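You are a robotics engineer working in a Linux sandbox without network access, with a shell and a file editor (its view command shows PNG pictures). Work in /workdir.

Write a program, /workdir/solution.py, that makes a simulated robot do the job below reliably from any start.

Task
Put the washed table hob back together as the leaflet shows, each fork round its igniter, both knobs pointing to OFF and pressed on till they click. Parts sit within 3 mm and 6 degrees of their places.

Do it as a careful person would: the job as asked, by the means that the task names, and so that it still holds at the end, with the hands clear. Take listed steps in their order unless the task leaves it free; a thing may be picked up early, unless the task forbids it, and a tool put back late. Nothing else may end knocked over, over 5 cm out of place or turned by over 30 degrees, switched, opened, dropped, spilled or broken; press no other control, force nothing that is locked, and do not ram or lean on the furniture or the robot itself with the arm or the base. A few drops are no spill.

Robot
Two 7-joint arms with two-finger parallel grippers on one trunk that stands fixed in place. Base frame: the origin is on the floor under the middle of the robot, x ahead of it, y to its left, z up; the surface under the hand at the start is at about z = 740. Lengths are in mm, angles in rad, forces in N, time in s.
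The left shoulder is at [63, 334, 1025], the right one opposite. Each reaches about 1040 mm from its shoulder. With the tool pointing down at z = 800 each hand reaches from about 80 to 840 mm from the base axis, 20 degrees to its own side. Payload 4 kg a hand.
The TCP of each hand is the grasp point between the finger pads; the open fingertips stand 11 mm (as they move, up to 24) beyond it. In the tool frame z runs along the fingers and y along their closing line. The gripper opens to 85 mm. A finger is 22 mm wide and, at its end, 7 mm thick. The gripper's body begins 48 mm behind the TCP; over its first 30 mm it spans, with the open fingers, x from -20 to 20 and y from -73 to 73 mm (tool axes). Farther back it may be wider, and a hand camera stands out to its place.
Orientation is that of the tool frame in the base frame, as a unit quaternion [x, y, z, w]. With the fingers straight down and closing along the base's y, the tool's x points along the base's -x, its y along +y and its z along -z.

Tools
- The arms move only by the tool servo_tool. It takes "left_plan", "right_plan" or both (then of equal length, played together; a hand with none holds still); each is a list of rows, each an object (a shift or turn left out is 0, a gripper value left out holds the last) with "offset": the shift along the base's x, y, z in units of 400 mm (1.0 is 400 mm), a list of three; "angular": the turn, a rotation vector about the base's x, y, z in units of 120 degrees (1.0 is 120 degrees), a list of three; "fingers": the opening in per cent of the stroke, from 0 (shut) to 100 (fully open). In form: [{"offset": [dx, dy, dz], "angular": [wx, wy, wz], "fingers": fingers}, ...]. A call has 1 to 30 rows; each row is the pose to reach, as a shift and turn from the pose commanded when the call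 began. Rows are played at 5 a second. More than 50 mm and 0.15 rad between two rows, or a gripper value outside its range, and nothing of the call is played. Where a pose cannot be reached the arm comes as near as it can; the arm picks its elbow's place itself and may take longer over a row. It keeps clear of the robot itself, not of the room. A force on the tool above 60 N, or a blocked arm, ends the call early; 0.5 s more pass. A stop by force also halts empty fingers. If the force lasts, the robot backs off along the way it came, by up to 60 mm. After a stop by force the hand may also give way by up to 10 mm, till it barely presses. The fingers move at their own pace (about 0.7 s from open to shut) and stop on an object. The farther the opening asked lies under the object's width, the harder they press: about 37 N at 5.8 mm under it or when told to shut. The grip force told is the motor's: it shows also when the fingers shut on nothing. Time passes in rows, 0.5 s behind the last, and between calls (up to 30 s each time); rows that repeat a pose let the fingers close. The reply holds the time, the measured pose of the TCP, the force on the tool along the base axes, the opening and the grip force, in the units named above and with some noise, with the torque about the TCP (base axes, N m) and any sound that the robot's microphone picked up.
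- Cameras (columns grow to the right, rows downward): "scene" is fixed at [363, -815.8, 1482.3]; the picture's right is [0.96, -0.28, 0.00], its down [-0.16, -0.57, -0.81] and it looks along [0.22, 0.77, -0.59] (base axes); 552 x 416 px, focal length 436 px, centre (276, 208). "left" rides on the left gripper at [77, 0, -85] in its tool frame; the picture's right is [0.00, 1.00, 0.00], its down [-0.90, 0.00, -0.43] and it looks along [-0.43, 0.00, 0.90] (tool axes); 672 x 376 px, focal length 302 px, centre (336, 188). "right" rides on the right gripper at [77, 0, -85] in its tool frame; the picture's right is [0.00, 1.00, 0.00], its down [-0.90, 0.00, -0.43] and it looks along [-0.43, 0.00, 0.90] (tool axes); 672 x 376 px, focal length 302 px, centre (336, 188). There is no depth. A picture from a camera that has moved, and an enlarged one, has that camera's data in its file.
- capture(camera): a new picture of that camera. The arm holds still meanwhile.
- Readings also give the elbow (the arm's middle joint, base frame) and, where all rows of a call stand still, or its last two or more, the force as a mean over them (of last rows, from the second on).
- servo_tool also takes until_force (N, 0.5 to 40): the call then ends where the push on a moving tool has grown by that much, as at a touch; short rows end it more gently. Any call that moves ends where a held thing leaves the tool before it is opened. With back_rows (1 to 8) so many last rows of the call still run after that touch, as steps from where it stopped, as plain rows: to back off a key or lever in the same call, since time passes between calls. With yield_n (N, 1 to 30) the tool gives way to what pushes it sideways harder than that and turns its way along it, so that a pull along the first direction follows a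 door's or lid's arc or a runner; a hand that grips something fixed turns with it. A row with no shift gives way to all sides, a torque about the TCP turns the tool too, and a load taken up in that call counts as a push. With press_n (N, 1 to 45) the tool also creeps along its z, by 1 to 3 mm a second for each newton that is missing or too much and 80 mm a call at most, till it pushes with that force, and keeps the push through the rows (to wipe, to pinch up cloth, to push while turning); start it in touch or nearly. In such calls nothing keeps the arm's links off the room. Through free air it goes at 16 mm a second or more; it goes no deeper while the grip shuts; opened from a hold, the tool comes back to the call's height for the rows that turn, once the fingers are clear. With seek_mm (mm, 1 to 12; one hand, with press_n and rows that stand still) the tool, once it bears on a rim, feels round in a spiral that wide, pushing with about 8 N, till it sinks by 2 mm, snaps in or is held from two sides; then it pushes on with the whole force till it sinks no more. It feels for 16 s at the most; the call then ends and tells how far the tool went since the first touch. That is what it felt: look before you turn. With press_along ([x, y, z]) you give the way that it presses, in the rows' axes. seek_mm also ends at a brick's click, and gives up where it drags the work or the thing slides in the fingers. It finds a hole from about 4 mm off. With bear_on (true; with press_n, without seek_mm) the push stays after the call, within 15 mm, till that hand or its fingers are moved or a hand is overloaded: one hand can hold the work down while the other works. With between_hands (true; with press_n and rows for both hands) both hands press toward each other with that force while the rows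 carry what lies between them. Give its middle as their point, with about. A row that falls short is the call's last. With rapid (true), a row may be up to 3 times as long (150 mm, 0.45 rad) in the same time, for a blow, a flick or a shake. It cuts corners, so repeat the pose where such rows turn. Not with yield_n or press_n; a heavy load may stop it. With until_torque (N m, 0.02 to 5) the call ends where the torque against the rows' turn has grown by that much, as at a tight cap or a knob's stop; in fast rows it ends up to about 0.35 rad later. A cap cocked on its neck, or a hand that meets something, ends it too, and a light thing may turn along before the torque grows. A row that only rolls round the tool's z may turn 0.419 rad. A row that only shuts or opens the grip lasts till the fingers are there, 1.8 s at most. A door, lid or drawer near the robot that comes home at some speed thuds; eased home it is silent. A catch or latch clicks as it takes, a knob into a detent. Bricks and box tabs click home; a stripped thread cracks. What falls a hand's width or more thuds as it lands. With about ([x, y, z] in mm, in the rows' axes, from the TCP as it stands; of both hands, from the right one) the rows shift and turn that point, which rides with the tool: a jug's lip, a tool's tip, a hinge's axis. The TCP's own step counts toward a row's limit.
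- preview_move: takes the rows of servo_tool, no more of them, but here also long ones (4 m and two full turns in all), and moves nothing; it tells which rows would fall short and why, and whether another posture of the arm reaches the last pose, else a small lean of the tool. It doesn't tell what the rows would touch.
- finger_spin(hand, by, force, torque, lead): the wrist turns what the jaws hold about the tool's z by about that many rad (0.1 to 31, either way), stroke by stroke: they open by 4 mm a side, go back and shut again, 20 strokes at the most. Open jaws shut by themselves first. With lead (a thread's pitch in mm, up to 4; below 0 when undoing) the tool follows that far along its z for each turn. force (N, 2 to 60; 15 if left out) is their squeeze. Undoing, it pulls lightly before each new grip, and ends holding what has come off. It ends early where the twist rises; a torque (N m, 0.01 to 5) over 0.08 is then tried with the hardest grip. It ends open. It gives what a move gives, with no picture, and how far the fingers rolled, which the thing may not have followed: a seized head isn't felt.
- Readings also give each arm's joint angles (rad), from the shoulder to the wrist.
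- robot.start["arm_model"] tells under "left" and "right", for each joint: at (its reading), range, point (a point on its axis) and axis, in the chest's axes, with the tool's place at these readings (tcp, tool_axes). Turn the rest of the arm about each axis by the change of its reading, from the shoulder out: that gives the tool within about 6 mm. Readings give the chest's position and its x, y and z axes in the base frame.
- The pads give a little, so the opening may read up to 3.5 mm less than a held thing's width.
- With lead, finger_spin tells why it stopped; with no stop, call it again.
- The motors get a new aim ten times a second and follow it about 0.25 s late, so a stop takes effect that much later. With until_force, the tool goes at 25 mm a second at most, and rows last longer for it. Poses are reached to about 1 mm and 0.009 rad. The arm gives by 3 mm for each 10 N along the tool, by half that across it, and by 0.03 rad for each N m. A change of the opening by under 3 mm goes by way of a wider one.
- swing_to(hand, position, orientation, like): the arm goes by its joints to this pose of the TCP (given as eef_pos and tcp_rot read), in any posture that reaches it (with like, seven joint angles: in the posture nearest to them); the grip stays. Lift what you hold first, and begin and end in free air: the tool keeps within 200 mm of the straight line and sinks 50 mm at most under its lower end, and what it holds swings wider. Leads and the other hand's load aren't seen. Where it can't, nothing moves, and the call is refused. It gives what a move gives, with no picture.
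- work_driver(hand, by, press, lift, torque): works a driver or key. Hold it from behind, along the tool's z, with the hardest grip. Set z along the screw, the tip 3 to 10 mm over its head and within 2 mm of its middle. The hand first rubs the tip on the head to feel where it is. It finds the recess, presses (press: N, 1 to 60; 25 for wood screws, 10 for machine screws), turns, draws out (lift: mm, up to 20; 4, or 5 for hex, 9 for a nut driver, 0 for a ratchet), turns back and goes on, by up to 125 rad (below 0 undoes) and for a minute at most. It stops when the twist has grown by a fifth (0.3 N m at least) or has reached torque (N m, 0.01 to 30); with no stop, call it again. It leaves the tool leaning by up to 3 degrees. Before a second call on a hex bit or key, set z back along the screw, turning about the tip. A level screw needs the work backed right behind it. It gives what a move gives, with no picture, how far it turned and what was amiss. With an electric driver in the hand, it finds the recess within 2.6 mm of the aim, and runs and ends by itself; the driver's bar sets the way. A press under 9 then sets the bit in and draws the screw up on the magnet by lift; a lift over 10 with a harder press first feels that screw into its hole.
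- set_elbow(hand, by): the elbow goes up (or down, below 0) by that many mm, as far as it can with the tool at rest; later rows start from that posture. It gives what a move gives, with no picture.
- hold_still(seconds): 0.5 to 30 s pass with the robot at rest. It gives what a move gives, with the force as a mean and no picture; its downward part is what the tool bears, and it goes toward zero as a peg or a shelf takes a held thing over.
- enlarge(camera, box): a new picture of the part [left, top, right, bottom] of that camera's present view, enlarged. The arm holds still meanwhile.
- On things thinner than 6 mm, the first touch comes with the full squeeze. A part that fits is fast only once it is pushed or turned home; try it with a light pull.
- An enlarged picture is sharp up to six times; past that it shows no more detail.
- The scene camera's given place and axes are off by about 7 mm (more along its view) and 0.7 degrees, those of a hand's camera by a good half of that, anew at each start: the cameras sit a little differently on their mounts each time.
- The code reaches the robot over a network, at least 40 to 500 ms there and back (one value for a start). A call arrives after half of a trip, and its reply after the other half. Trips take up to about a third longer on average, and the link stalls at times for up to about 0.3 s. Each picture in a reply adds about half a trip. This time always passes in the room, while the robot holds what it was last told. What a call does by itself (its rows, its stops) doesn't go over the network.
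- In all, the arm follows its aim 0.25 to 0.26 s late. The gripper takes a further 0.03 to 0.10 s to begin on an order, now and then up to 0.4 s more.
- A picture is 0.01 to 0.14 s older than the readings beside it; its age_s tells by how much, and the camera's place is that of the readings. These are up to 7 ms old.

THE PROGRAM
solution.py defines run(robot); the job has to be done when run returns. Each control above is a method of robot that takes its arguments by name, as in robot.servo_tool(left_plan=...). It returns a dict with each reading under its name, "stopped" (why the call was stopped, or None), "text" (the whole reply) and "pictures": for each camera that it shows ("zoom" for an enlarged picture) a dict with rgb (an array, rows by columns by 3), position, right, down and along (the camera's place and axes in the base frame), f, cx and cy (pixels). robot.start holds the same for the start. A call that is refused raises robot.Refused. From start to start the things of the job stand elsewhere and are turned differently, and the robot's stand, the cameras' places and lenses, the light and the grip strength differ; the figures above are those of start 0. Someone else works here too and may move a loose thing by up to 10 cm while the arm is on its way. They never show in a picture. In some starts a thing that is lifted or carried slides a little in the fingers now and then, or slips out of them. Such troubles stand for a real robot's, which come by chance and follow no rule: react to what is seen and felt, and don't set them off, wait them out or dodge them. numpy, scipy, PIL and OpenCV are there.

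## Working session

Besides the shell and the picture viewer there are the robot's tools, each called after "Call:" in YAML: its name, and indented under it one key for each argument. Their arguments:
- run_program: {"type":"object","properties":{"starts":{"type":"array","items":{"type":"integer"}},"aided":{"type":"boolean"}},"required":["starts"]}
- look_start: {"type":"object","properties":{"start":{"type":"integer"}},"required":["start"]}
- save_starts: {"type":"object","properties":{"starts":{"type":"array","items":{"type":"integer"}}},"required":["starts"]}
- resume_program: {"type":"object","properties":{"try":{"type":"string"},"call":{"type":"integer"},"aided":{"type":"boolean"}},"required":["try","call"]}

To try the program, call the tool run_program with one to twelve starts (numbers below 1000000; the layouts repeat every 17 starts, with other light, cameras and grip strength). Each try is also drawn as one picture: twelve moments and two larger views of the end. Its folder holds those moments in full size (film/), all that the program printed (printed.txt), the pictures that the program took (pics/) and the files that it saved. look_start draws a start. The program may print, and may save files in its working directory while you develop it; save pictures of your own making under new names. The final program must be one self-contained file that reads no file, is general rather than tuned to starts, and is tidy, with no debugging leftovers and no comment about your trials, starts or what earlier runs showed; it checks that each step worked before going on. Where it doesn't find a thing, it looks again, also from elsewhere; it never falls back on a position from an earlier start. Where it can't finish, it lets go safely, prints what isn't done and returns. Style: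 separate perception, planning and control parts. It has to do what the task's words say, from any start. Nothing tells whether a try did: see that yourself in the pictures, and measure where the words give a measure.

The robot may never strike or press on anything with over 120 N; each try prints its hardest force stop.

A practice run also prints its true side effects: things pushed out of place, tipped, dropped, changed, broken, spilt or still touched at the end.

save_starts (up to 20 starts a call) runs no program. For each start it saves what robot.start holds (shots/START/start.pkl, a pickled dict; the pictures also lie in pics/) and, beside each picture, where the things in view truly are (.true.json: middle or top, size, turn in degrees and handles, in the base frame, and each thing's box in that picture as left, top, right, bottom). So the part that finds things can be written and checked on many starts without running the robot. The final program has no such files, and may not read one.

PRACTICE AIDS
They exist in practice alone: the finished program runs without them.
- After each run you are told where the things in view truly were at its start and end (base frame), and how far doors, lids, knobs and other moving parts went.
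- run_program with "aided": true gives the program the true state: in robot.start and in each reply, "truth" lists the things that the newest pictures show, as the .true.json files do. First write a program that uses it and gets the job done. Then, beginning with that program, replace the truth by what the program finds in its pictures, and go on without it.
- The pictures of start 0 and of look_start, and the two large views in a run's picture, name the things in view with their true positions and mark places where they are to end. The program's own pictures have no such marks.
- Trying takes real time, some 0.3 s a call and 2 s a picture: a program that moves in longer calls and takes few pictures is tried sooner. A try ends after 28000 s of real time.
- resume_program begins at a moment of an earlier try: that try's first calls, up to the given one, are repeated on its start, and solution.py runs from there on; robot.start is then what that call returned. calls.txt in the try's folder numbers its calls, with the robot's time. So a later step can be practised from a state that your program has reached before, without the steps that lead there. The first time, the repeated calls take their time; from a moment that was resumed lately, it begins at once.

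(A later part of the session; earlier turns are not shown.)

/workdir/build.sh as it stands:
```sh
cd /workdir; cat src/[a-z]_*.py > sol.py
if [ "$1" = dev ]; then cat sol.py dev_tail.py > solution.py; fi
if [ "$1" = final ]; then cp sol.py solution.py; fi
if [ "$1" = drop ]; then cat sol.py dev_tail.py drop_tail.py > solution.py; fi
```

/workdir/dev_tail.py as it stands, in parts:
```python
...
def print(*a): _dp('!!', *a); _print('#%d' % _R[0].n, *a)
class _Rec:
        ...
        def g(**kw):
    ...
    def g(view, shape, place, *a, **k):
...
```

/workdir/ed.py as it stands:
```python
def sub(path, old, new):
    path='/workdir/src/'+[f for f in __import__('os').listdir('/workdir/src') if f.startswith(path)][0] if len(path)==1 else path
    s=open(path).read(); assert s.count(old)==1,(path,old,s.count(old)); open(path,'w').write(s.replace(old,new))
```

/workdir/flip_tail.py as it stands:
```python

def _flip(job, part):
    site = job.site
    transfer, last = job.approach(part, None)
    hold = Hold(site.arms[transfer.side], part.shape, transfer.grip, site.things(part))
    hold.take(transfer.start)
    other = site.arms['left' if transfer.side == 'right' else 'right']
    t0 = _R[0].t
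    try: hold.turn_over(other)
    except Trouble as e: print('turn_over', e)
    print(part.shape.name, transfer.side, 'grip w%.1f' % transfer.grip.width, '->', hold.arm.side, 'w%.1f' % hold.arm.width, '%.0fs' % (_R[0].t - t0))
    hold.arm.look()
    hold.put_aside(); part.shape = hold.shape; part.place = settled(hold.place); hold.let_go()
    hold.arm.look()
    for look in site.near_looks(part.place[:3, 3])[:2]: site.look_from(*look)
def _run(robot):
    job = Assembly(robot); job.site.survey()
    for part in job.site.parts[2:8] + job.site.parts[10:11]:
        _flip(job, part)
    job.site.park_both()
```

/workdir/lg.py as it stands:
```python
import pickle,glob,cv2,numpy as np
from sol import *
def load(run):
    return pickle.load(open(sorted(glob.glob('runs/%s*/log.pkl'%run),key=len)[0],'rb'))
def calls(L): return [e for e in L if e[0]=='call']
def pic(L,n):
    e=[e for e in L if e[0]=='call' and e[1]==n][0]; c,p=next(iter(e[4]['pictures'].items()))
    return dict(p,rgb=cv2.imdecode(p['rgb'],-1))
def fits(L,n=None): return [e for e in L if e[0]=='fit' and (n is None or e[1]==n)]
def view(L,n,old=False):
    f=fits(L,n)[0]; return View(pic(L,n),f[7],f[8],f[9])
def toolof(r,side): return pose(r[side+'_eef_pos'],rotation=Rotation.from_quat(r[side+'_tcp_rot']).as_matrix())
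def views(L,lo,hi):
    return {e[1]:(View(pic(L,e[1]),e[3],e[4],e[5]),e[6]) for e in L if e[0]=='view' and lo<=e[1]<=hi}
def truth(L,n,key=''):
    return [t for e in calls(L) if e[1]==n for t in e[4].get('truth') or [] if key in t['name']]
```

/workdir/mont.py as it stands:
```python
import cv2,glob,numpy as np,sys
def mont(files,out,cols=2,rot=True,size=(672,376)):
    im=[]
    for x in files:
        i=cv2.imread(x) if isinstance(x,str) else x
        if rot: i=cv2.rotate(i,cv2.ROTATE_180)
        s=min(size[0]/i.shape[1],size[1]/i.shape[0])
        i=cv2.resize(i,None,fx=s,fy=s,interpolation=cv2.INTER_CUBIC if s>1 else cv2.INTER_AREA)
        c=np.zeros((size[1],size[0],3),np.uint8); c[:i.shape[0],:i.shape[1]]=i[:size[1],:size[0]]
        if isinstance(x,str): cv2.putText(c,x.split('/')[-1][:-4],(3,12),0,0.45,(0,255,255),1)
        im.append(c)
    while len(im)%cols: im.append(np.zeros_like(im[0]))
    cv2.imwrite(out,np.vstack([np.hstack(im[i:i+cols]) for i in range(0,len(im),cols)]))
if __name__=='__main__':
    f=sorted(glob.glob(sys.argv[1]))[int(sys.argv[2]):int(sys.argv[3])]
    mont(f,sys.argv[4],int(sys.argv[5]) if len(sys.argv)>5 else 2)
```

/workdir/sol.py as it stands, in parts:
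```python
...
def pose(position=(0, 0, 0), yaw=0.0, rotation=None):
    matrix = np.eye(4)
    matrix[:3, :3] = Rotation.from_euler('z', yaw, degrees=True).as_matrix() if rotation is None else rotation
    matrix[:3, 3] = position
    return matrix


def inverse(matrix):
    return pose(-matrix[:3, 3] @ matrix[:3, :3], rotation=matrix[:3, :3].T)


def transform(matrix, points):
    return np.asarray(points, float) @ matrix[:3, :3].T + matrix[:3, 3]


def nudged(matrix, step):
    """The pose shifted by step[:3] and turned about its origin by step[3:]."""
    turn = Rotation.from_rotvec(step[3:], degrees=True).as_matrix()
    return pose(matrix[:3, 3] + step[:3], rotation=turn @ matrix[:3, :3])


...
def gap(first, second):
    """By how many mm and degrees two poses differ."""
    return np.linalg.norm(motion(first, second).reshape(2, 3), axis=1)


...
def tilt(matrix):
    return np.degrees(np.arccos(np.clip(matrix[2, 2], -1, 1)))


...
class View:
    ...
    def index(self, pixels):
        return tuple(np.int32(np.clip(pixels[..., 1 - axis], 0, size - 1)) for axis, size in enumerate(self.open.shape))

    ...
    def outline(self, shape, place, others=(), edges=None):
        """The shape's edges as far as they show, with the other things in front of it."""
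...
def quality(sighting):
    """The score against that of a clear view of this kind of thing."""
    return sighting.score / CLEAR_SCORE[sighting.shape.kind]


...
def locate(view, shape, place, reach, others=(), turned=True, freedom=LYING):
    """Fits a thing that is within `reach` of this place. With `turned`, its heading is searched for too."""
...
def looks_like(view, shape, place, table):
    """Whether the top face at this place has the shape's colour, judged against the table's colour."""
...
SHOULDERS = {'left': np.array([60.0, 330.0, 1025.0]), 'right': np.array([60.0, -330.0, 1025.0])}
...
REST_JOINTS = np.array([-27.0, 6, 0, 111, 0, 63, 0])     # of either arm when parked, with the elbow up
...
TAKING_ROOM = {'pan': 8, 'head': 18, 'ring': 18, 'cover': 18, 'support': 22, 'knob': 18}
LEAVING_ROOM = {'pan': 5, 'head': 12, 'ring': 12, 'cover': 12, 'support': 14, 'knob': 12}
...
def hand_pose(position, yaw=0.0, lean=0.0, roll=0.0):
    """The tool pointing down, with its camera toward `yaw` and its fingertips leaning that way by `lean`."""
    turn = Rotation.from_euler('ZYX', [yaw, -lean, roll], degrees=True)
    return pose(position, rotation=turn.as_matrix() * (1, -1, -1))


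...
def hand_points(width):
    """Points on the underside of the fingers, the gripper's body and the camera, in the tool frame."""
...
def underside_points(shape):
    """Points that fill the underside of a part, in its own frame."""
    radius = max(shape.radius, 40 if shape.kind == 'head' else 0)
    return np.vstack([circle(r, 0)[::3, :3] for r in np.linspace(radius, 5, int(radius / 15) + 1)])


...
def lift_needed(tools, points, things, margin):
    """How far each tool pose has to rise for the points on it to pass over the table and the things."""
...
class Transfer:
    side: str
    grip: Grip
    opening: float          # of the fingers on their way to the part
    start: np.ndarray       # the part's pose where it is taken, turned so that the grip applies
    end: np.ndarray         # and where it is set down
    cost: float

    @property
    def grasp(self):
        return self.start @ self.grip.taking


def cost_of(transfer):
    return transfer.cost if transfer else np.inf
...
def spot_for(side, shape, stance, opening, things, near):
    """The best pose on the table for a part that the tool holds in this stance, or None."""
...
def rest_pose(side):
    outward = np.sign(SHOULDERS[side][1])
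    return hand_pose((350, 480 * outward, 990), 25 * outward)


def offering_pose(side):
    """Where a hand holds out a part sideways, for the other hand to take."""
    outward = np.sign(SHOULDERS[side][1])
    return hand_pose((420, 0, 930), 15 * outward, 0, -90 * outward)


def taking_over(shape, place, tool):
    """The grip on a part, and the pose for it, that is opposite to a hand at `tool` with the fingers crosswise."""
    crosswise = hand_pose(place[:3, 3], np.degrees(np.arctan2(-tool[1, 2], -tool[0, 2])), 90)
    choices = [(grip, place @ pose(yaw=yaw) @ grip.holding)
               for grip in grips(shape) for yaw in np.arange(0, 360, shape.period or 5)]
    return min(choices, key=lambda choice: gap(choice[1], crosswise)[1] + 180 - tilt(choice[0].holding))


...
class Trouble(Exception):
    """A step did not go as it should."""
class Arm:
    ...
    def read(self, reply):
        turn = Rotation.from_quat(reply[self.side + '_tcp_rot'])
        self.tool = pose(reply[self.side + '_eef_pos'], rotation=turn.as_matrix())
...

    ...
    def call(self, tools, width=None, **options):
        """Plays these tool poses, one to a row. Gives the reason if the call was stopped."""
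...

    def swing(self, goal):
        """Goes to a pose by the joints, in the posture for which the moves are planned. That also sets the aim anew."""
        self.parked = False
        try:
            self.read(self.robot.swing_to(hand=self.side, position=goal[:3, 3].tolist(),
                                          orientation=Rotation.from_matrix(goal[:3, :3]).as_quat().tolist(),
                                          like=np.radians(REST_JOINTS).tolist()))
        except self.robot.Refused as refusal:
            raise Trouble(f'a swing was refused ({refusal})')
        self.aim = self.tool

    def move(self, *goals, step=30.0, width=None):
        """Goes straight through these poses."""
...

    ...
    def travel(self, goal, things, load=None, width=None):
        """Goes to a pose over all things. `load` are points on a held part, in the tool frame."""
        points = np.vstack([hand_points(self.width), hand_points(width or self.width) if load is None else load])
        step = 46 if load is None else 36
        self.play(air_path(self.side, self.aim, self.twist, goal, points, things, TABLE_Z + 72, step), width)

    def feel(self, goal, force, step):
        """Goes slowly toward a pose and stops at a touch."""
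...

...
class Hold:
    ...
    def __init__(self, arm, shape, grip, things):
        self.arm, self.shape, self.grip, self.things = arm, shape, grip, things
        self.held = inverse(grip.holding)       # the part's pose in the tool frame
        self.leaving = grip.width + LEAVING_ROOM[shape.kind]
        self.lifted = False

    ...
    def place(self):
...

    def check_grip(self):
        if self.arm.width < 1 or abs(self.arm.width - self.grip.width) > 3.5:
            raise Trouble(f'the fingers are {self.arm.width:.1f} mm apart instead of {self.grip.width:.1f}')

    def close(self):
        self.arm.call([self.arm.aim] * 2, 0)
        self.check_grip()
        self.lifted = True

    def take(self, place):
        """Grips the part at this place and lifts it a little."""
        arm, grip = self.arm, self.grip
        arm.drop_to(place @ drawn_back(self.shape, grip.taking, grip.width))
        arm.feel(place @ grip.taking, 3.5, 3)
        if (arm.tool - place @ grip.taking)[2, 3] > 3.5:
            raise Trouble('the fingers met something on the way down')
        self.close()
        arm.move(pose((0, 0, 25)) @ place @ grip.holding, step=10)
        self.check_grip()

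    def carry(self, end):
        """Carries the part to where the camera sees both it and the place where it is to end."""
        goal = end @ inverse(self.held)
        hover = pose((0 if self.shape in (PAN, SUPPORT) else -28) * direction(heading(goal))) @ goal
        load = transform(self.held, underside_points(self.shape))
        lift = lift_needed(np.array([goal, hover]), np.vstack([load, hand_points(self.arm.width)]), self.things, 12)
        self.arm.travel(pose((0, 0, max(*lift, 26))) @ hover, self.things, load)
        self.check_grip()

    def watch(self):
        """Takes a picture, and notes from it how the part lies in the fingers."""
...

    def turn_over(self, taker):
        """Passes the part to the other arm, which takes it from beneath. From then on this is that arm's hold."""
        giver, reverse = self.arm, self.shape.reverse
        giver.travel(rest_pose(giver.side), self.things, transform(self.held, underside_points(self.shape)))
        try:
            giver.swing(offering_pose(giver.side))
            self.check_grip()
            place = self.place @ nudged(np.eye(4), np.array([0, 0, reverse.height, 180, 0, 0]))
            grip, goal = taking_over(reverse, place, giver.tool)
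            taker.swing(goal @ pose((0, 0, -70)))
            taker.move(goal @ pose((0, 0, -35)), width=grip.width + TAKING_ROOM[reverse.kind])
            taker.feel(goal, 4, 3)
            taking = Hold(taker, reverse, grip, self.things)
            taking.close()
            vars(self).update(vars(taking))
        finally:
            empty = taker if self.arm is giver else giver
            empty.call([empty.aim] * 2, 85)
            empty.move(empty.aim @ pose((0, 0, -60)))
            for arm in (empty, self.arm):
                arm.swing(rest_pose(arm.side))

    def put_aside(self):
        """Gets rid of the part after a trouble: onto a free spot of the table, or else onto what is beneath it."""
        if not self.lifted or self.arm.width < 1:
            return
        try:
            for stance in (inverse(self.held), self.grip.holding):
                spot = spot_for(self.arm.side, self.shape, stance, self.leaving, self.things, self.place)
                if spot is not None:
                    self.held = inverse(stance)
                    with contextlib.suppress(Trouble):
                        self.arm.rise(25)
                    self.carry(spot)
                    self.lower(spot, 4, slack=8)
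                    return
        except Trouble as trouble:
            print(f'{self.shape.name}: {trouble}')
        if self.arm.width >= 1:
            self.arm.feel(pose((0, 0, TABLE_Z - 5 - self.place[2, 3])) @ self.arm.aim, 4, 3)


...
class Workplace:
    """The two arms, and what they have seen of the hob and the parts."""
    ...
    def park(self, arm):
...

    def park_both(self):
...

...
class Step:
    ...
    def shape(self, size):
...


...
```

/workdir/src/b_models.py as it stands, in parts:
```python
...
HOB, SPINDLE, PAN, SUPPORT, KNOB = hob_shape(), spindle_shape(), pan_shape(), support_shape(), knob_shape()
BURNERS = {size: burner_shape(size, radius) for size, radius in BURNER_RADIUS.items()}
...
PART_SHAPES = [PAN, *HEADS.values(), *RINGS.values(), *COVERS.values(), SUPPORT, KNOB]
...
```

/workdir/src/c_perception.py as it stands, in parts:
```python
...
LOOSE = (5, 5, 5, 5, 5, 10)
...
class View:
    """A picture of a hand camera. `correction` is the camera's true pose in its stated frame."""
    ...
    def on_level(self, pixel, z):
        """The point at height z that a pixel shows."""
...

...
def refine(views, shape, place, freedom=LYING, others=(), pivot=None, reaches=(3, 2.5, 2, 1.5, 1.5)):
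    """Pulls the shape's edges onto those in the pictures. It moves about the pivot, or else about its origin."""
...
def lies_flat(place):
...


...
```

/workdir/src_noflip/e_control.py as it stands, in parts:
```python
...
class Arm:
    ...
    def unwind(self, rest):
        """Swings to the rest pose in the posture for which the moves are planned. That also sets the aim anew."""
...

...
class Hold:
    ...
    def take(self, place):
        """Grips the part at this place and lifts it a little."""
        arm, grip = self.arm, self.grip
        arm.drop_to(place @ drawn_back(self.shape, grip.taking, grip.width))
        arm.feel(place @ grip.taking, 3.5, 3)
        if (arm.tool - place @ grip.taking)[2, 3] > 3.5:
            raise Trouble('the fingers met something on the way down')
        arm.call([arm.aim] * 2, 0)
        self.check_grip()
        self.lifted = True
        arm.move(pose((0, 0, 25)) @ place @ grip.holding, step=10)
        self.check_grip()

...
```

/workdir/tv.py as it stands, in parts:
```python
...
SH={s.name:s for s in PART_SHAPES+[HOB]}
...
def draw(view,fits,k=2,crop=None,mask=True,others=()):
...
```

```bash
cd /workdir && python3 - <<'E'
from lg import *
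np.set_printoptions(suppress=True,precision=0,linewidth=200)
for run,lo,hi in (('028_start37',42,110),('028_start39',70,86)):
    L=load(run); t=0
    for _,n,name,kw,r in calls(L):
        if lo<=n<=hi and name=='swing_to':
            s=kw['hand']; print(n,s,np.array(kw['position']),'%.0fs'%(r['clock']-t),np.degrees(r[s+'_joint angles']),np.array(r[s+'_elbow']),r[s+'_force'],r['stopped'])
        t=r.get('clock',t)
print({k:[(j['range']) for j in v['joints']] if isinstance(v,dict) and 'joints' in v else v for k,v in L[0][1]['arm_model'].items()})
E
```

```text
46 right [ 350. -480.  990.] 1s [-30.   6.  -2. 111.   0.  63.   3.] [  97. -358. 1440.] [0.4, 0.0, -0.1] None
47 left [350. 480. 990.] 2s [-26.   6.   1. 111.   0.  63.   3.] [  99.  357. 1443.] [0.7, 0.0, -1.1] None
57 right [ 350. -480.  990.] 1s [-30.   6.  -2. 111.   0.  63.   3.] [  98. -360. 1444.] [-0.1, 0.3, 0.3] None
69 left [420.   0. 930.] 7s [-37.  89. -61. 134.  58. -33. -43.] [ 392.  587. 1041.] [0.3, -0.3, 0.1] None
70 right [454. -93. 930.] 6s [-45.  96. -77.  97.  -2.  53. 105.] [ 346. -633.  992.] [0.4, -0.5, 0.1] None
76 left [350. 480. 990.] 7s [-30.   6.  -2. 111.   0.  63.   3.] [  99.  356. 1441.] [0.3, 0.5, 0.0] None
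77 right [ 350. -480.  990.] 8s [-31.   7.  -4. 111.   0.  63.   2.] [  96. -359. 1443.] [-0.8, 0.1, -0.8] None
87 right [ 350. -480.  990.] 1s [-25.   6.   3. 111.  -1.  63.   4.] [  98. -356. 1443.] [-0.4, 0.2, 0.3] None
99 left [420.   0. 930.] 7s [-36.  88. -60. 134.  58. -34. -43.] [ 395.  584. 1044.] [-1.4, 0.2, -1.0] None
100 right [445. -98. 930.] 6s [-47.  96. -77.  98.  -1.  53. 105.] [ 336. -645.  986.] [0.2, -0.2, 0.6] None
106 left [350. 480. 990.] 7s [-30.   6.  -3. 111.   1.  63.   2.] [  96.  358. 1444.] [-0.4, -0.1, 0.9] None
107 right [ 350. -480.  990.] 8s [-28.   6.  -0. 111.  -0.  63.   3.] [  98. -356. 1445.] [-0.1, 0.2, -0.3] None
77 right [420.   0. 930.] 12s [-37.  88. -61. 134.  58. -33. -43.] [ 393. -586. 1041.] [-0.8, 0.9, -1.6] None
78 left [437.  98. 930.] 6s [-48.  95. -76. 100.  -3.  52. 107.] [335. 646. 994.] [0.2, -0.3, 0.8] None
84 right [ 350. -480.  990.] 8s [-31.   6.  -4. 111.   1.  63.   2.] [  98. -359. 1444.] [-0.3, 0.0, 0.5] None
{'left': {'at': [-0.15184, 0.2323, -0.6723, 1.4851, 0.14469, 1.47428, 2.62009], 'range': [[-3.05433, 3.05433], [-2.19911, 2.19911], [-3.05433, 3.05433], [0.03491, 2.53073], [-3.05433, 3.05433], [-2.04204, 2.04204], [-3.05433, 3.05433]], 'point': [[60.0, 330.0, -128.4], [59.2, 335.3, 0.0], [106.1, 348.9, 204.7], [150.9, 350.8, 410.4], [327.8, 241.9, 391.2], [419.1, 189.3, 381.0], [419.1, 189.1, 213.6]], 'axis': [[0.0, 0.0, -1.0], [-0.1513, 0.9885, 0.0], [0.2276, 0.0348, 0.9731], [0.4807, 0.8651, -0.1434], [0.8632, -0.4956, -0.0962], [0.4979, 0.8672, 0.0001], [0.0003, -0.0001, -1.0]], 'slides': [False, False, False, False, False, False, False], 'tcp': [419.1, 189.1, 71.5], 'tool_axes': [[-1.0, -0.0003, -0.0003], [-0.0003, 1.0, -0.0001], [0.0003, -0.0001, -1.0]]}, 'right': {'at': [-0.02059, 0.57927, -0.70302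, 1.32366, 0.36774, 1.36729, 2.46982], 'range': [[-3.05433, 3.05433], [-2.19911, 2.19911], [-3.05433, 3.05433], [0.03491, 2.53073], [-3.05433, 3.05433], [-2.04204, 2.04204], [-3.05433, 3.05433]], 'point': [[60.0, -330.0, -128.4], [59.9, -335.4, 0.0], [174.9, -344.1, 176.1], [286.7, -341.6, 354.4], [442.9, -209.2, 314.9], [523.9, -144.3, 293.7], [523.9, -143.8, 126.2]], 'axis': [[0.0, 0.0, 1.0], [0.0206, 0.9998, 0.0], [-0.5473, 0.0113, -0.8369], [-0.5252, 0.7739, 0.3539], [-0.7657, -0.6112, 0.2003], [-0.6236, 0.7818, 0.0019], [-0.0003, -0.0026, 1.0]], 'slides': [False, False, False, False, False, False, False], 'tcp': [523.9, -143.4, -15.8], 'tool_axes': [[-1.0, -0.0016, -0.0003], [-0.0016, 1.0, 0.0026], [0.0003, 0.0026, -1.0]]}}
```

View /workdir/runs/028_start39/film.png

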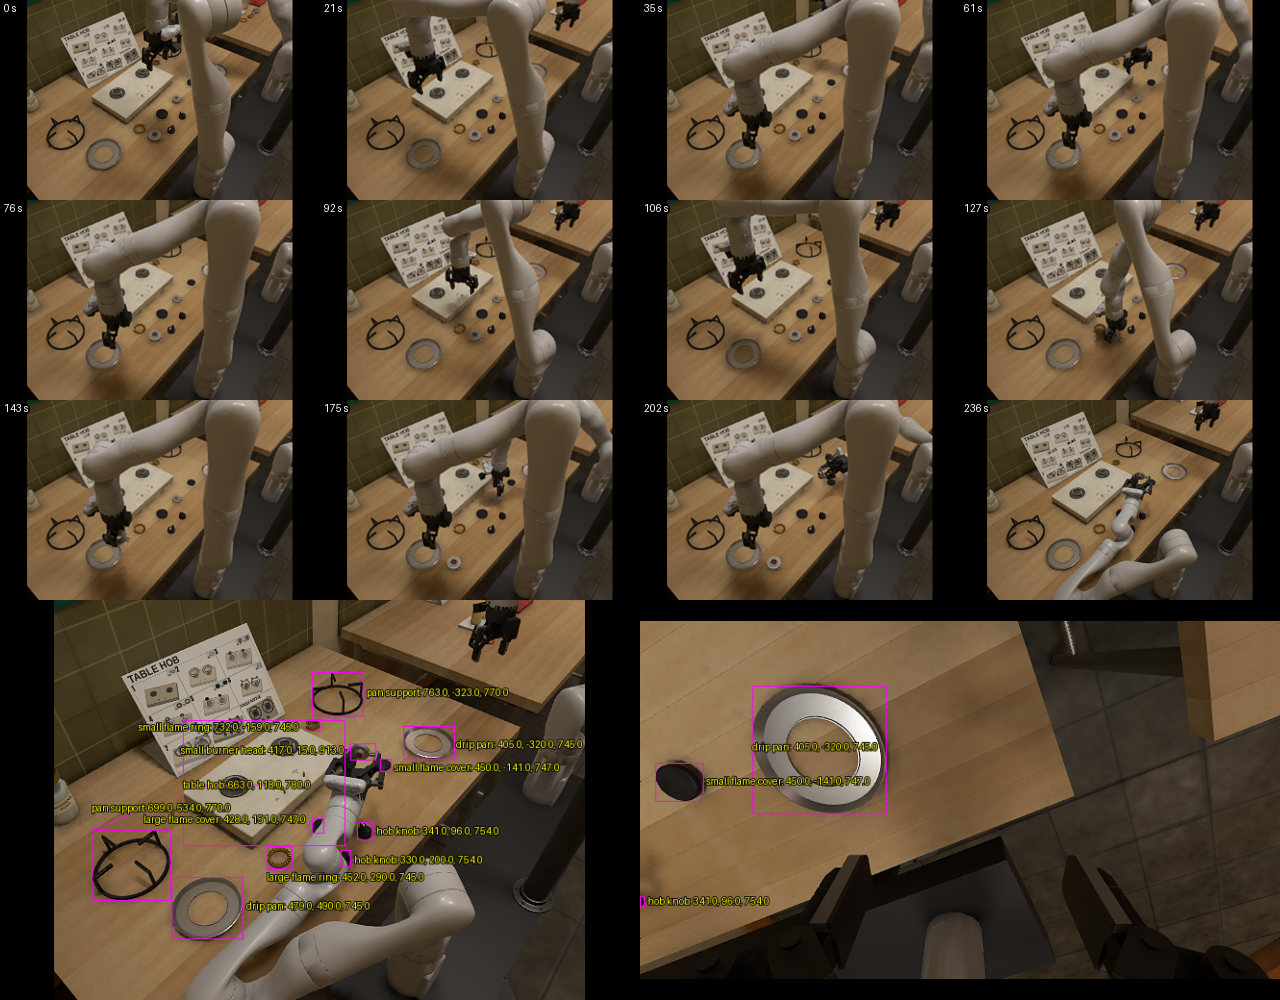

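```bash
cd /workdir && cat > x_tail.py <<'E'

def _run(robot):
    site = Workplace(robot, []); site.park_both()
    def show(tag, arm): print(tag, arm.side, np.degrees(robot.last[arm.side + '_joint angles']).round(), np.round(robot.last[arm.side + '_elbow']), gap(arm.tool, arm.aim).round(1), robot.t)
    for side in ('left', 'right'):
        arm = site.arms[side]; o = np.sign(SHOULDERS[side][1])
        for x, z, yaw in ((420, 930, 15), (420, 930, -25), (420, 930, 35), (480, 900, -15), (480, 900, 30)):
            goal = hand_pose((x, 30 * o, z), yaw * o, 0, -90 * o)
            try:
                way = [hand_pose((x, 100 * o, z), 0), goal @ pose((0, 0, -70))]
                arm.move(way[0], step=40); show('stage', arm)
                arm.move(way[1], goal); show('offer %s' % ((x, z, yaw),), arm)
                arm.move(goal @ pose(yaw=90 * o)); show('spun', arm)
                print(arm.tool[:3, 0].round(1))
                arm.move(way[1], way[0]); show('back', arm)
            except Trouble as e:
                print(e); show('trouble', arm); arm.swing(rest_pose(side))
        site.park(arm)
E
cat sol.py dev_tail.py x_tail.py > solution.py
```

```text
(no output)
```

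Call:
run_program:
  starts: [39]
  aided: true

```text
start 39: the program ran to its end; ended at 172 s after 48 calls; force stops 0; side effects: none; picture: runs/029_start39/film.png
truly, at the start (base frame, mm): table hob middle [663.0, 118.0, 780.0], turned -87.0 degrees; drip pan middle [479.0, 490.0, 745.0], turned -180.0 degrees; large burner head middle [361.0, 277.0, 751.0], turned -81.0 degrees; large flame ring middle [452.0, 290.0, 745.0], turned -75.0 degrees; large flame cover middle [428.0, 151.0, 747.0], turned -119.0 degrees; pan support middle [699.0, 534.0, 770.0], turned -42.0 degrees; drip pan middle [405.0, -320.0, 745.0], turned 51.0 degrees; small burner head middle [428.0, 18.0, 751.0], turned -37.0 degrees; small flame ring middle [732.0, -159.0, 745.0], turned -52.0 degrees; small flame cover middle [450.0, -141.0, 747.0], turned -76.0 degrees; pan support middle [763.0, -323.0, 770.0], turned -83.0 degrees; hob knob middle [330.0, 200.0, 754.0], turned 6.0 degrees; hob knob middle [341.0, 96.0, 754.0], turned -111.0 degrees
truly, at the end (base frame, mm): table hob middle [663.0, 118.0, 780.0], turned -87.0 degrees; drip pan middle [479.0, 490.0, 745.0], turned -180.0 degrees; large burner head middle [361.0, 277.0, 751.0], turned -81.0 degrees; large flame ring middle [452.0, 290.0, 745.0], turned -75.0 degrees; large flame cover middle [428.0, 151.0, 747.0], turned -119.0 degrees; pan support middle [699.0, 534.0, 770.0], turned -42.0 degrees; drip pan middle [405.0, -320.0, 745.0], turned 51.0 degrees; small burner head middle [428.0, 18.0, 751.0], turned -37.0 degrees; small flame ring middle [732.0, -159.0, 745.0], turned -52.0 degrees; small flame cover middle [450.0, -141.0, 747.0], turned -76.0 degrees; pan support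 middle [763.0, -323.0, 770.0], turned -83.0 degrees; hob knob middle [330.0, 200.0, 754.0], turned 6.0 degrees; hob knob middle [341.0, 96.0, 754.0], turned -111.0 degrees
2.  11.  57. -38.] [ 276.  267. 1382.] [1.  0.2] 62.6
#19 offer (480, 900, -15) left [-32.  87. -60.  91. -27.  54.  38.] [ 408.  560. 1052.] [0.7 0. ] 66.8
#20 spun left [-37. 102. -80.  91.   3.  50. 103.] [386. 588. 944.] [0.6 0.5] 70.1
#20 [-0.  0.  1.]
#21 back left [ 19.  32. -14.  92.   9.  57. -36.] [ 271.  262. 1382.] [0.9 0.3] 75.9
#22 stage left [ 19.  32. -14.  92.   9.  57. -36.] [ 270.  259. 1382.] [0.6 0.2] 77.2
#23 offer (480, 900, 30) left [-45. 116. -77. 134.  10. -31.  19.] [318. 606. 844.] [1.  0.4] 81.4
#24 spun left [-38.  96. -59. 134.  45. -45.  66.] [385. 595. 985.] [0.7 0.2] 84.8
#24 [-0.  0.  1.]
#25 back left [ 20.  32. -13.  92.   9.  57. -36.] [ 271.  259. 1380.] [0.7 0.3] 90.5
#28 stage right [ 18.  25. -20. 100.  10.  57. -42.] [ 229. -282. 1409.] [0.8 0.4] 98.2
#29 offer (420, 930, 15) right [-49. 111. -80. 134. -15. -13.  37.] [ 310. -637.  884.] [1.3 0.3] 102.4
#30 spun right [-48. 104. -74. 134.  27. -13.  83.] [ 326. -642.  932.] [1.  0.3] 105.7
#30 [-0. -0.  1.]
#31 back right [ 18.  25. -21. 100.  10.  57. -42.] [ 228. -281. 1409.] [1.2 0.1] 111.5
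#32 stage right [ 18.  25. -21. 100.  10.  57. -42.] [ 228. -281. 1409.] [0.5 0. ] 112.9
#33 offer (420, 930, -25) right [-29.  80. -55.  94. -31.  62.  40.] [ 416. -534. 1109.] [0.7 0.4] 117.0
#34 spun right [-35.  95. -77.  94.  -3.  56. 106.] [ 401. -578.  995.] [1. 0.] 120.4
#34 [0. 0. 1.]
#35 back right [ 19.  25. -19. 100.   9.  57. -41.] [ 224. -280. 1410.] [0.9 0.2] 126.1
#36 stage right [ 19.  25. -19. 100.   9.  57. -41.] [ 225. -280. 1410.] [0.6 0.3] 127.5
#37 the arm does not reach its pose
#37 trouble right [-47.  56. -80. 145. -22. -23.   1.] [ 288. -588. 1265.] [0. 0.] 130.3
#39 stage right [ 18.  33. -17.  92.  11.  57. -38.] [ 276. -268. 1380.] [0.8 0.4] 139.2
#40 offer (480, 900, -15) right [-32.  87. -60.  91. -27.  54.  38.] [ 413. -562. 1050.] [1.8 0.5] 143.4
#41 spun right [-37. 102. -80.  91.   3.  50. 103.] [ 383. -589.  945.] [0.6 0.4] 146.7
#41 [-0. -0.  1.]
#42 back right [ 19.  32. -14.  92.   9.  56. -36.] [ 272. -263. 1380.] [0.2 0.3] 152.5
#43 stage right [ 19.  32. -14.  92.   9.  56. -36.] [ 272. -263. 1380.] [0.6 0.4] 153.8
#44 offer (480, 900, 30) right [-45. 116. -77. 134.  12. -31.  19.] [ 319. -609.  843.] [1.  0.4] 158.0
#45 spun right [-38.  96. -59. 134.  45. -45.  66.] [ 385. -597.  988.] [0.8 0.4] 161.3
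#45 [-0.  0.  1.]
#46 back right [ 20.  32. -13.  93.   8.  56. -36.] [ 270. -258. 1384.] [0.2 0.4] 167.1
#48 robot 172s real 114s
```

```bash
cd /workdir && cat > e1.py <<'E'
from ed import sub
import re
s=open('src/e_control.py').read()
a=s.index('    def turn_over('); b=s.index('    def put_aside(')
s=s[:a]+'''    def turn_over(self, taker):
        """Passes the part to the other arm, which takes it from beneath. From then on this is that arm's hold."""
        giver, reverse = self.arm, self.shape.reverse
        giver.travel(rest_pose(giver.side), self.things, self.load)
        giver.move(offering_pose(giver.side, self.grip))
        self.watch()
        grip, goal = taking_over(reverse, self.place @ nudged(np.eye(4), np.r_[0, 0, reverse.height, 180, 0, 0]), giver.tool)
        empty = taker
        try:
            taker.move(goal @ pose((0, 0, -90)), goal @ pose((0, 0, -35)), width=grip.width + TAKING_ROOM[reverse.kind])
            taker.feel(goal, 4, 3)
            taker.call([taker.aim] * 2, 0)
            if abs(taker.width - grip.width) > 3.5:
                raise Trouble('the other hand did not get hold of it')
            self.arm, self.shape, self.grip, self.held, empty = taker, reverse, grip, inverse(grip.holding), giver
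        finally:
            empty.call([empty.aim] * 2, 85)
            empty.move(empty.aim @ pose((0, 0, -60)), rest_pose(empty.side))

'''+s[b:]
open('src/e_control.py','w').write(s)
sub('e','''    def close(self):
        self.arm.call([self.arm.aim] * 2, 0)
        self.check_grip()
        self.lifted = True

''','')
sub('e','''        self.close()
''','''        arm.call([arm.aim] * 2, 0)
        self.check_grip()
        self.lifted = True
''')
sub('e','''        self.leaving = grip.width + LEAVING_ROOM[shape.kind]
''','')
sub('e','''                spot = spot_for(self.arm.side, self.shape, stance, self.leaving, self.things, self.place)
''','''                opening = self.grip.width + LEAVING_ROOM[self.shape.kind]
                spot = spot_for(self.arm.side, self.shape, stance, opening, self.things, self.place)
''')
sub('e','''    def check_grip(self):''','''    @property
    def load(self):
        """Points on the part's underside, in the tool frame."""
        return transform(self.held, underside_points(self.shape))

    def check_grip(self):''')
sub('e','''        load = transform(self.held, underside_points(self.shape))
        lift = lift_needed(np.array([goal, hover]), np.vstack([load, hand_points(self.arm.width)]), self.things, 12)
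        self.arm.travel(pose((0, 0, max(*lift, 26))) @ hover, self.things, load)
''','''        lift = lift_needed(np.array([goal, hover]), np.vstack([self.load, hand_points(self.arm.width)]), self.things, 12)
        self.arm.travel(pose((0, 0, max(*lift, 26))) @ hover, self.things, self.load)
''')
sub('e','''        points = np.vstack([hand_points(self.width), hand_points(width''','''        if tilt(self.tool) < 115:       # with the hand held sideways, a low path would bring the elbow onto the table
            self.move(rest_pose(self.side))
        points = np.vstack([hand_points(self.width), hand_points(width''')
sub('e','''    def swing(self, goal):
        """Goes to a pose by the joints, in the posture for which the moves are planned. That also sets the aim anew."""
        self.parked = False
        try:
            self.read(self.robot.swing_to(hand=self.side, position=goal[:3, 3].tolist(),
                                          orientation=Rotation.from_matrix(goal[:3, :3]).as_quat().tolist(),
                                          like=np.radians(REST_JOINTS).tolist()))
        except self.robot.Refused as refusal:
            raise Trouble(f'a swing was refused ({refusal})')
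        self.aim = self.tool
''','''    def unwind(self):
        """Swings to the rest pose in the posture for which the moves are planned. That also sets the aim anew."""
        rest = rest_pose(self.side)
        for _ in range(3):
            with contextlib.suppress(self.robot.Refused):
                self.read(self.robot.swing_to(hand=self.side, position=rest[:3, 3].tolist(),
                                              orientation=Rotation.from_matrix(rest[:3, :3]).as_quat().tolist(),
                                              like=np.radians(REST_JOINTS).tolist()))
                self.aim = self.tool
                return
''')
sub('f','''            with contextlib.suppress(Trouble):
                arm.swing(rest_pose(arm.side))
''','''            arm.unwind()
''')
sub('d','''def offering_pose(side):
    """Where a hand holds out a part sideways, for the other hand to take."""
    outward = np.sign(SHOULDERS[side][1])
    return hand_pose((420, 0, 930), 15 * outward, 0, -90 * outward)
''','''def offering_pose(side, grip):
    """Where a hand holds out a part sideways, for the other hand to take. The two share the grip's lean."""
    outward = np.sign(SHOULDERS[side][1])
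    return hand_pose((520, 0, 980), (180 - tilt(grip.holding)) / 2 * outward, 0, -90 * outward)
''')
E
python3 e1.py && sh build.sh && cat sol.py dev_tail.py flip_tail.py > solution.py && cat > t28.py <<'E'
from lg import *
from tv import draw,SH
import mont,sys
L=load(sys.argv[1]); ims=[]; seen={}
V=views(L,0,9999)
for n,(v,tab) in V.items():
    for t in truth(L,n):
        if t['name'] in SH and t['tilt']>150 and t['foot_top_z'][0]<745 and sys.argv[2] in t['name']:
            s=SH[t['name']].reverse; c=np.array(t['centre'],float); c[2]=740
            d=np.linalg.norm(v.eye-c)
            if d>float(sys.argv[3]) or v.outline(s,pose(c)).cover<0.9 or seen.get(s.name,0)>=3: continue
            seen[s.name]=seen.get(s.name,0)+1
            f=locate(v,s,pose(c),12); g=locate(v,s.reverse,pose(c),12)
            print(n,s.name,round(d),'q %.2f vs upright %.2f'%(quality(f),quality(g)),looks_like(v,s,f.place,tab),(f.place[:3,3]-c).round(1))
            ims.append(draw(v,[(s,f.place)],4,crop=12,mask=False))
mont.mont(ims,'v/a.png',4,True,(330,300))
E
python3 t28.py 028_start37 '' 360
```

```text
85 overturned small burner head 183 q 1.01 vs upright 0.67 True [-6.6  5.3  0. ]
89 overturned small burner head 342 q 1.19 vs upright 1.04 True [-6.1  5.2  0. ]
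91 overturned small burner head 349 q 1.07 vs upright 1.02 True [-6.   5.7  0. ]
```

View /workdir/v/a.png

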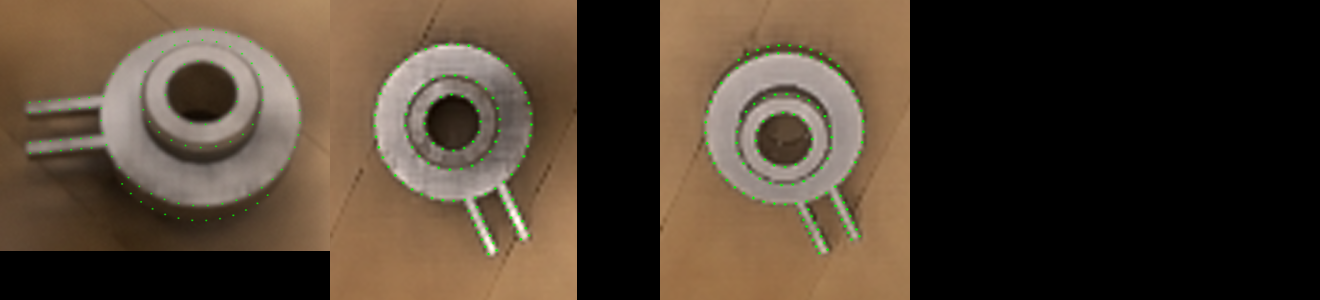

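```bash
cd /workdir && python3 - <<'E'
from lg import *
L=load('028_start37')
for n in (115,119,121,145,149,151,175,179,181):
    print(n,[e[2] for e in calls(L) if e[1]==n],[(t['name'],t['centre'],t['tilt'],t['foot_top_z']) for t in truth(L,n,'flame')])
E
cat > t29.py <<'E'
"""upright against overturned in the confirm views"""
from lg import *
from tv import SH
import sys,re,os,collections
SH.update({s.name:s for s in [*BURNERS.values(),SPINDLE]}); SH.update({s.reverse.name:s.reverse for s in PART_SHAPES if s.reverse})
D=collections.defaultdict(list)
for d in sorted(glob.glob('runs/*')):
    if not re.match(sys.argv[1],d[5:]) or not os.path.exists(d+'/log.pkl'): continue
    L=load(d[5:])
    for f in fits(L):
        s=SH[f[3]]
        if f[11]=='confirm' and s.reverse and f[6]>0.3 and lies_flat(f[5]):
            v=View(pic(L,f[1]),f[7],f[8],f[9]); a=locate(v,s,f[5],12); b=locate(v,s.reverse,f[5],12)
            D[s.name].append((quality(a),quality(b)))
np.set_printoptions(suppress=True,precision=2,linewidth=200)
for k,v in sorted(D.items()):
    v=np.array(v); print(k,len(v),'own',np.percentile(v[:,0],[0,50]),'other',np.percentile(v[:,1],[50,100]),'diff',np.sort(v[:,0]-v[:,1])[:6])
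E
python3 t29.py '02[3467]'
```

```text
115 ['capture'] []
119 ['capture'] []
121 ['capture'] []
145 ['capture'] []
149 ['capture'] []
151 ['capture'] []
175 ['capture'] []
179 ['capture'] []
181 ['capture'] []
hob knob 44 own [0.89 1.01] other [0.47 0.56] diff [0.43 0.45 0.45 0.45 0.45 0.45]
large burner head 27 own [0.64 1.05] other [0.66 0.85] diff [0.17 0.19 0.2  0.21 0.27 0.28]
large flame cover 23 own [0.76 0.84] other [0.45 0.53] diff [0.32 0.34 0.35 0.35 0.35 0.36]
large flame ring 23 own [0.9  1.03] other [0.66 0.82] diff [0.24 0.27 0.28 0.29 0.3  0.34]
small burner head 32 own [0.7  0.98] other [0.75 0.91] diff [0.04 0.05 0.07 0.08 0.11 0.12]
small flame cover 31 own [0.73 0.95] other [0.47 0.59] diff [0.26 0.3  0.37 0.37 0.37 0.38]
small flame ring 26 own [0.9  0.98] other [0.66 0.88] diff [0.2  0.22 0.26 0.26 0.26 0.27]
```

```bash
cd /workdir && python3 - <<'E'
from lg import *
L=load('028_start37')
print([(e[1],len(e[4].get('truth') or [])) for e in calls(L) if e[2]=='capture'])
V=views(L,0,999)
ims=[np.uint8(V[n][0].rgb) for n in (115,119,145,149,175,179)]
cv2.imwrite('v/a.png',np.vstack([np.hstack(ims[i:i+2]) for i in (0,2,4)])[...,::-1])
E
```

```text
[(8, 13), (10, 13), (14, 13), (16, 13), (18, 14), (20, 14), (23, 13), (25, 13), (29, 14), (31, 13), (34, 13), (36, 13), (38, 13), (48, 13), (55, 13), (59, 13), (61, 13), (63, 13), (78, 13), (85, 13), (89, 13), (91, 13), (93, 13), (108, 13), (115, 0), (119, 0), (121, 0), (123, 0), (138, 0), (145, 0), (149, 0), (151, 0), (153, 0), (168, 0), (175, 0), (179, 0), (181, 0), (183, 0), (189, 0), (192, 0), (194, 0), (196, 0), (198, 0), (208, 0), (215, 0), (219, 0), (221, 0)]
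```

View /workdir/v/a.png

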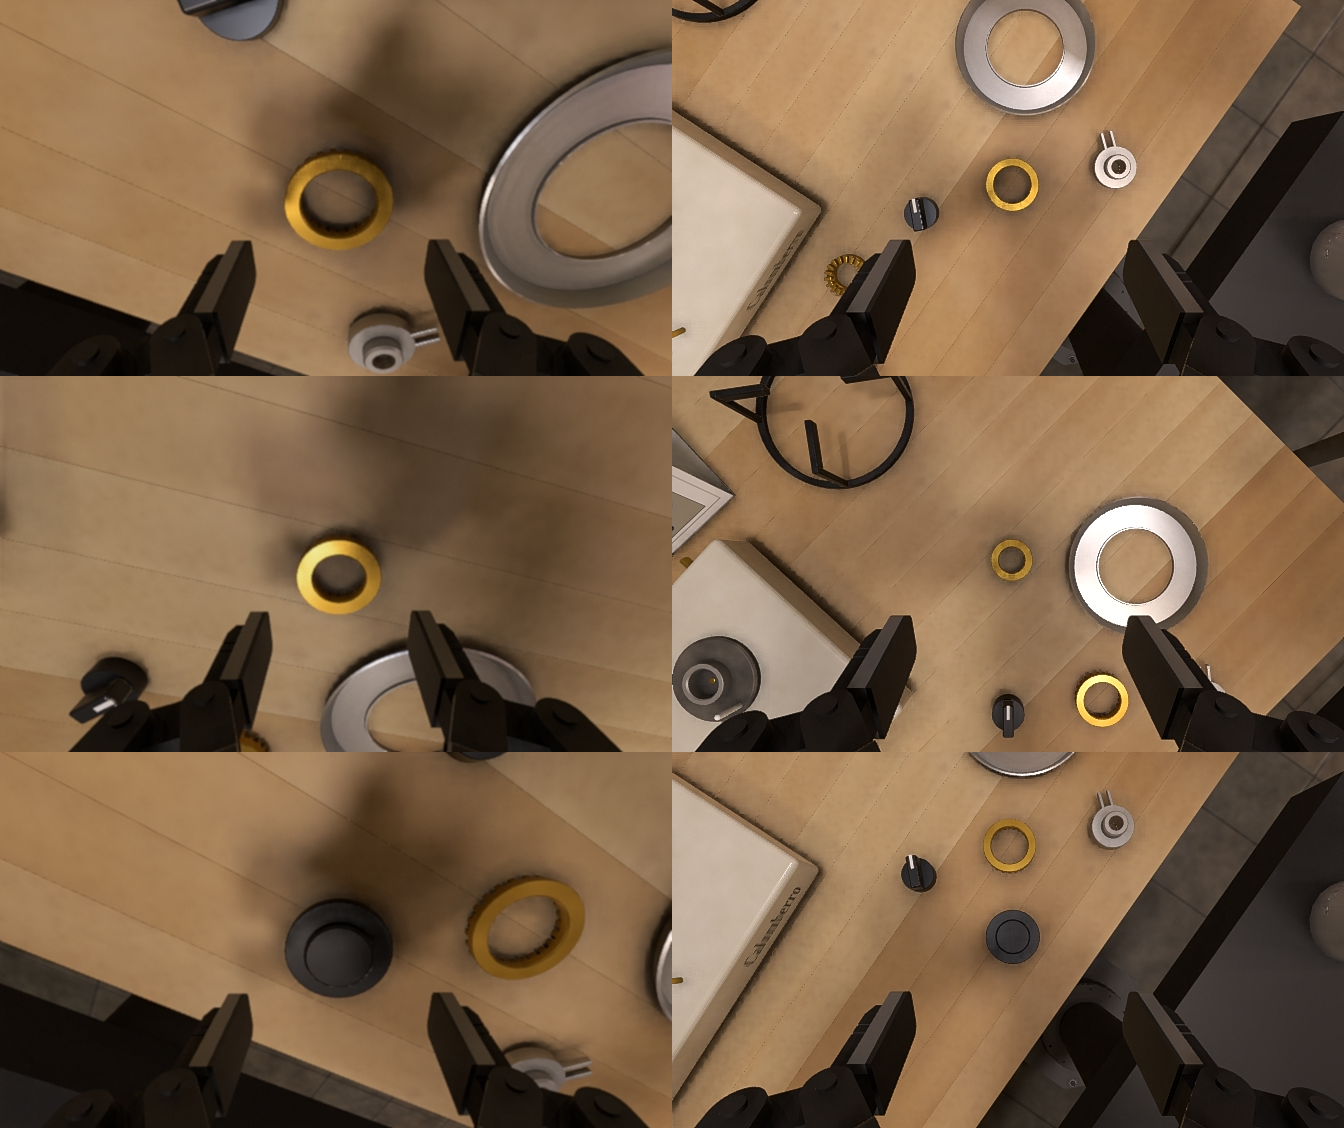

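```bash
cd /workdir && cat > t28.py <<'E'
from lg import *
from tv import draw,SH
import mont,sys
L=load('028_start37'); ims=[]; V=views(L,0,9999)
for name,ns,px in (('large flame ring',(115,119,121),(339,200)),('small flame ring',(145,149,151),(339,200)),('large flame cover',(175,179,181),(339,197))):
    s=SH[name].reverse; c=V[ns[0]][0].on_level(np.array(px),750)-(0,0,10)
    for n in ns:
        v,tab=V[n]; f=locate(v,s,pose(c),12); g=locate(v,s.reverse,pose(c),12); h=refine([v],s,f.place,LOOSE)
        print(n,s.name,round(np.linalg.norm(v.eye-c)),'score %.2f q %.2f vs upright %.2f'%(f.score,quality(f),quality(g)),looks_like(v,s,f.place,tab),looks_like(v,s.reverse,g.place,tab),f.place[:3,3].round(1),h.place[2,3].round(1))
        ims.append(draw(v,[(s,f.place)],4,crop=12,mask=False))
mont.mont(ims,'v/a.png',3,True,(400,360))
E
python3 t28.py
```

```text
115 overturned large flame ring 168 score 0.51 q 1.01 vs upright 0.74 True True [ 420.5 -179.7  740. ] 741.4
119 overturned large flame ring 341 score 0.82 q 1.63 vs upright 0.97 True True [ 420.5 -179.9  740. ] 742.9
121 overturned large flame ring 346 score 0.82 q 1.63 vs upright 0.98 True True [ 420.3 -179.7  740. ] 739.5
145 overturned small flame ring 172 score 0.58 q 1.15 vs upright 0.82 True True [ 600.7 -219.9  740. ] 739.5
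149 overturned small flame ring 342 score 0.71 q 1.42 vs upright 0.90 True True [ 600.7 -220.1  740. ] 739.4
151 overturned small flame ring 348 score 0.73 q 1.46 vs upright 0.93 True True [ 601.3 -220.4  740. ] 740.0
175 overturned large flame cover 172 score 0.45 q 0.60 vs upright 0.69 False False [360.2 -99.5 740. ] 740.4
179 overturned large flame cover 341 score 0.70 q 0.92 vs upright 1.16 False False [360.2 -99.9 740. ] 741.6
181 overturned large flame cover 346 score 0.67 q 0.89 vs upright 1.13 False False [360.  -99.9 740. ] 739.8
```

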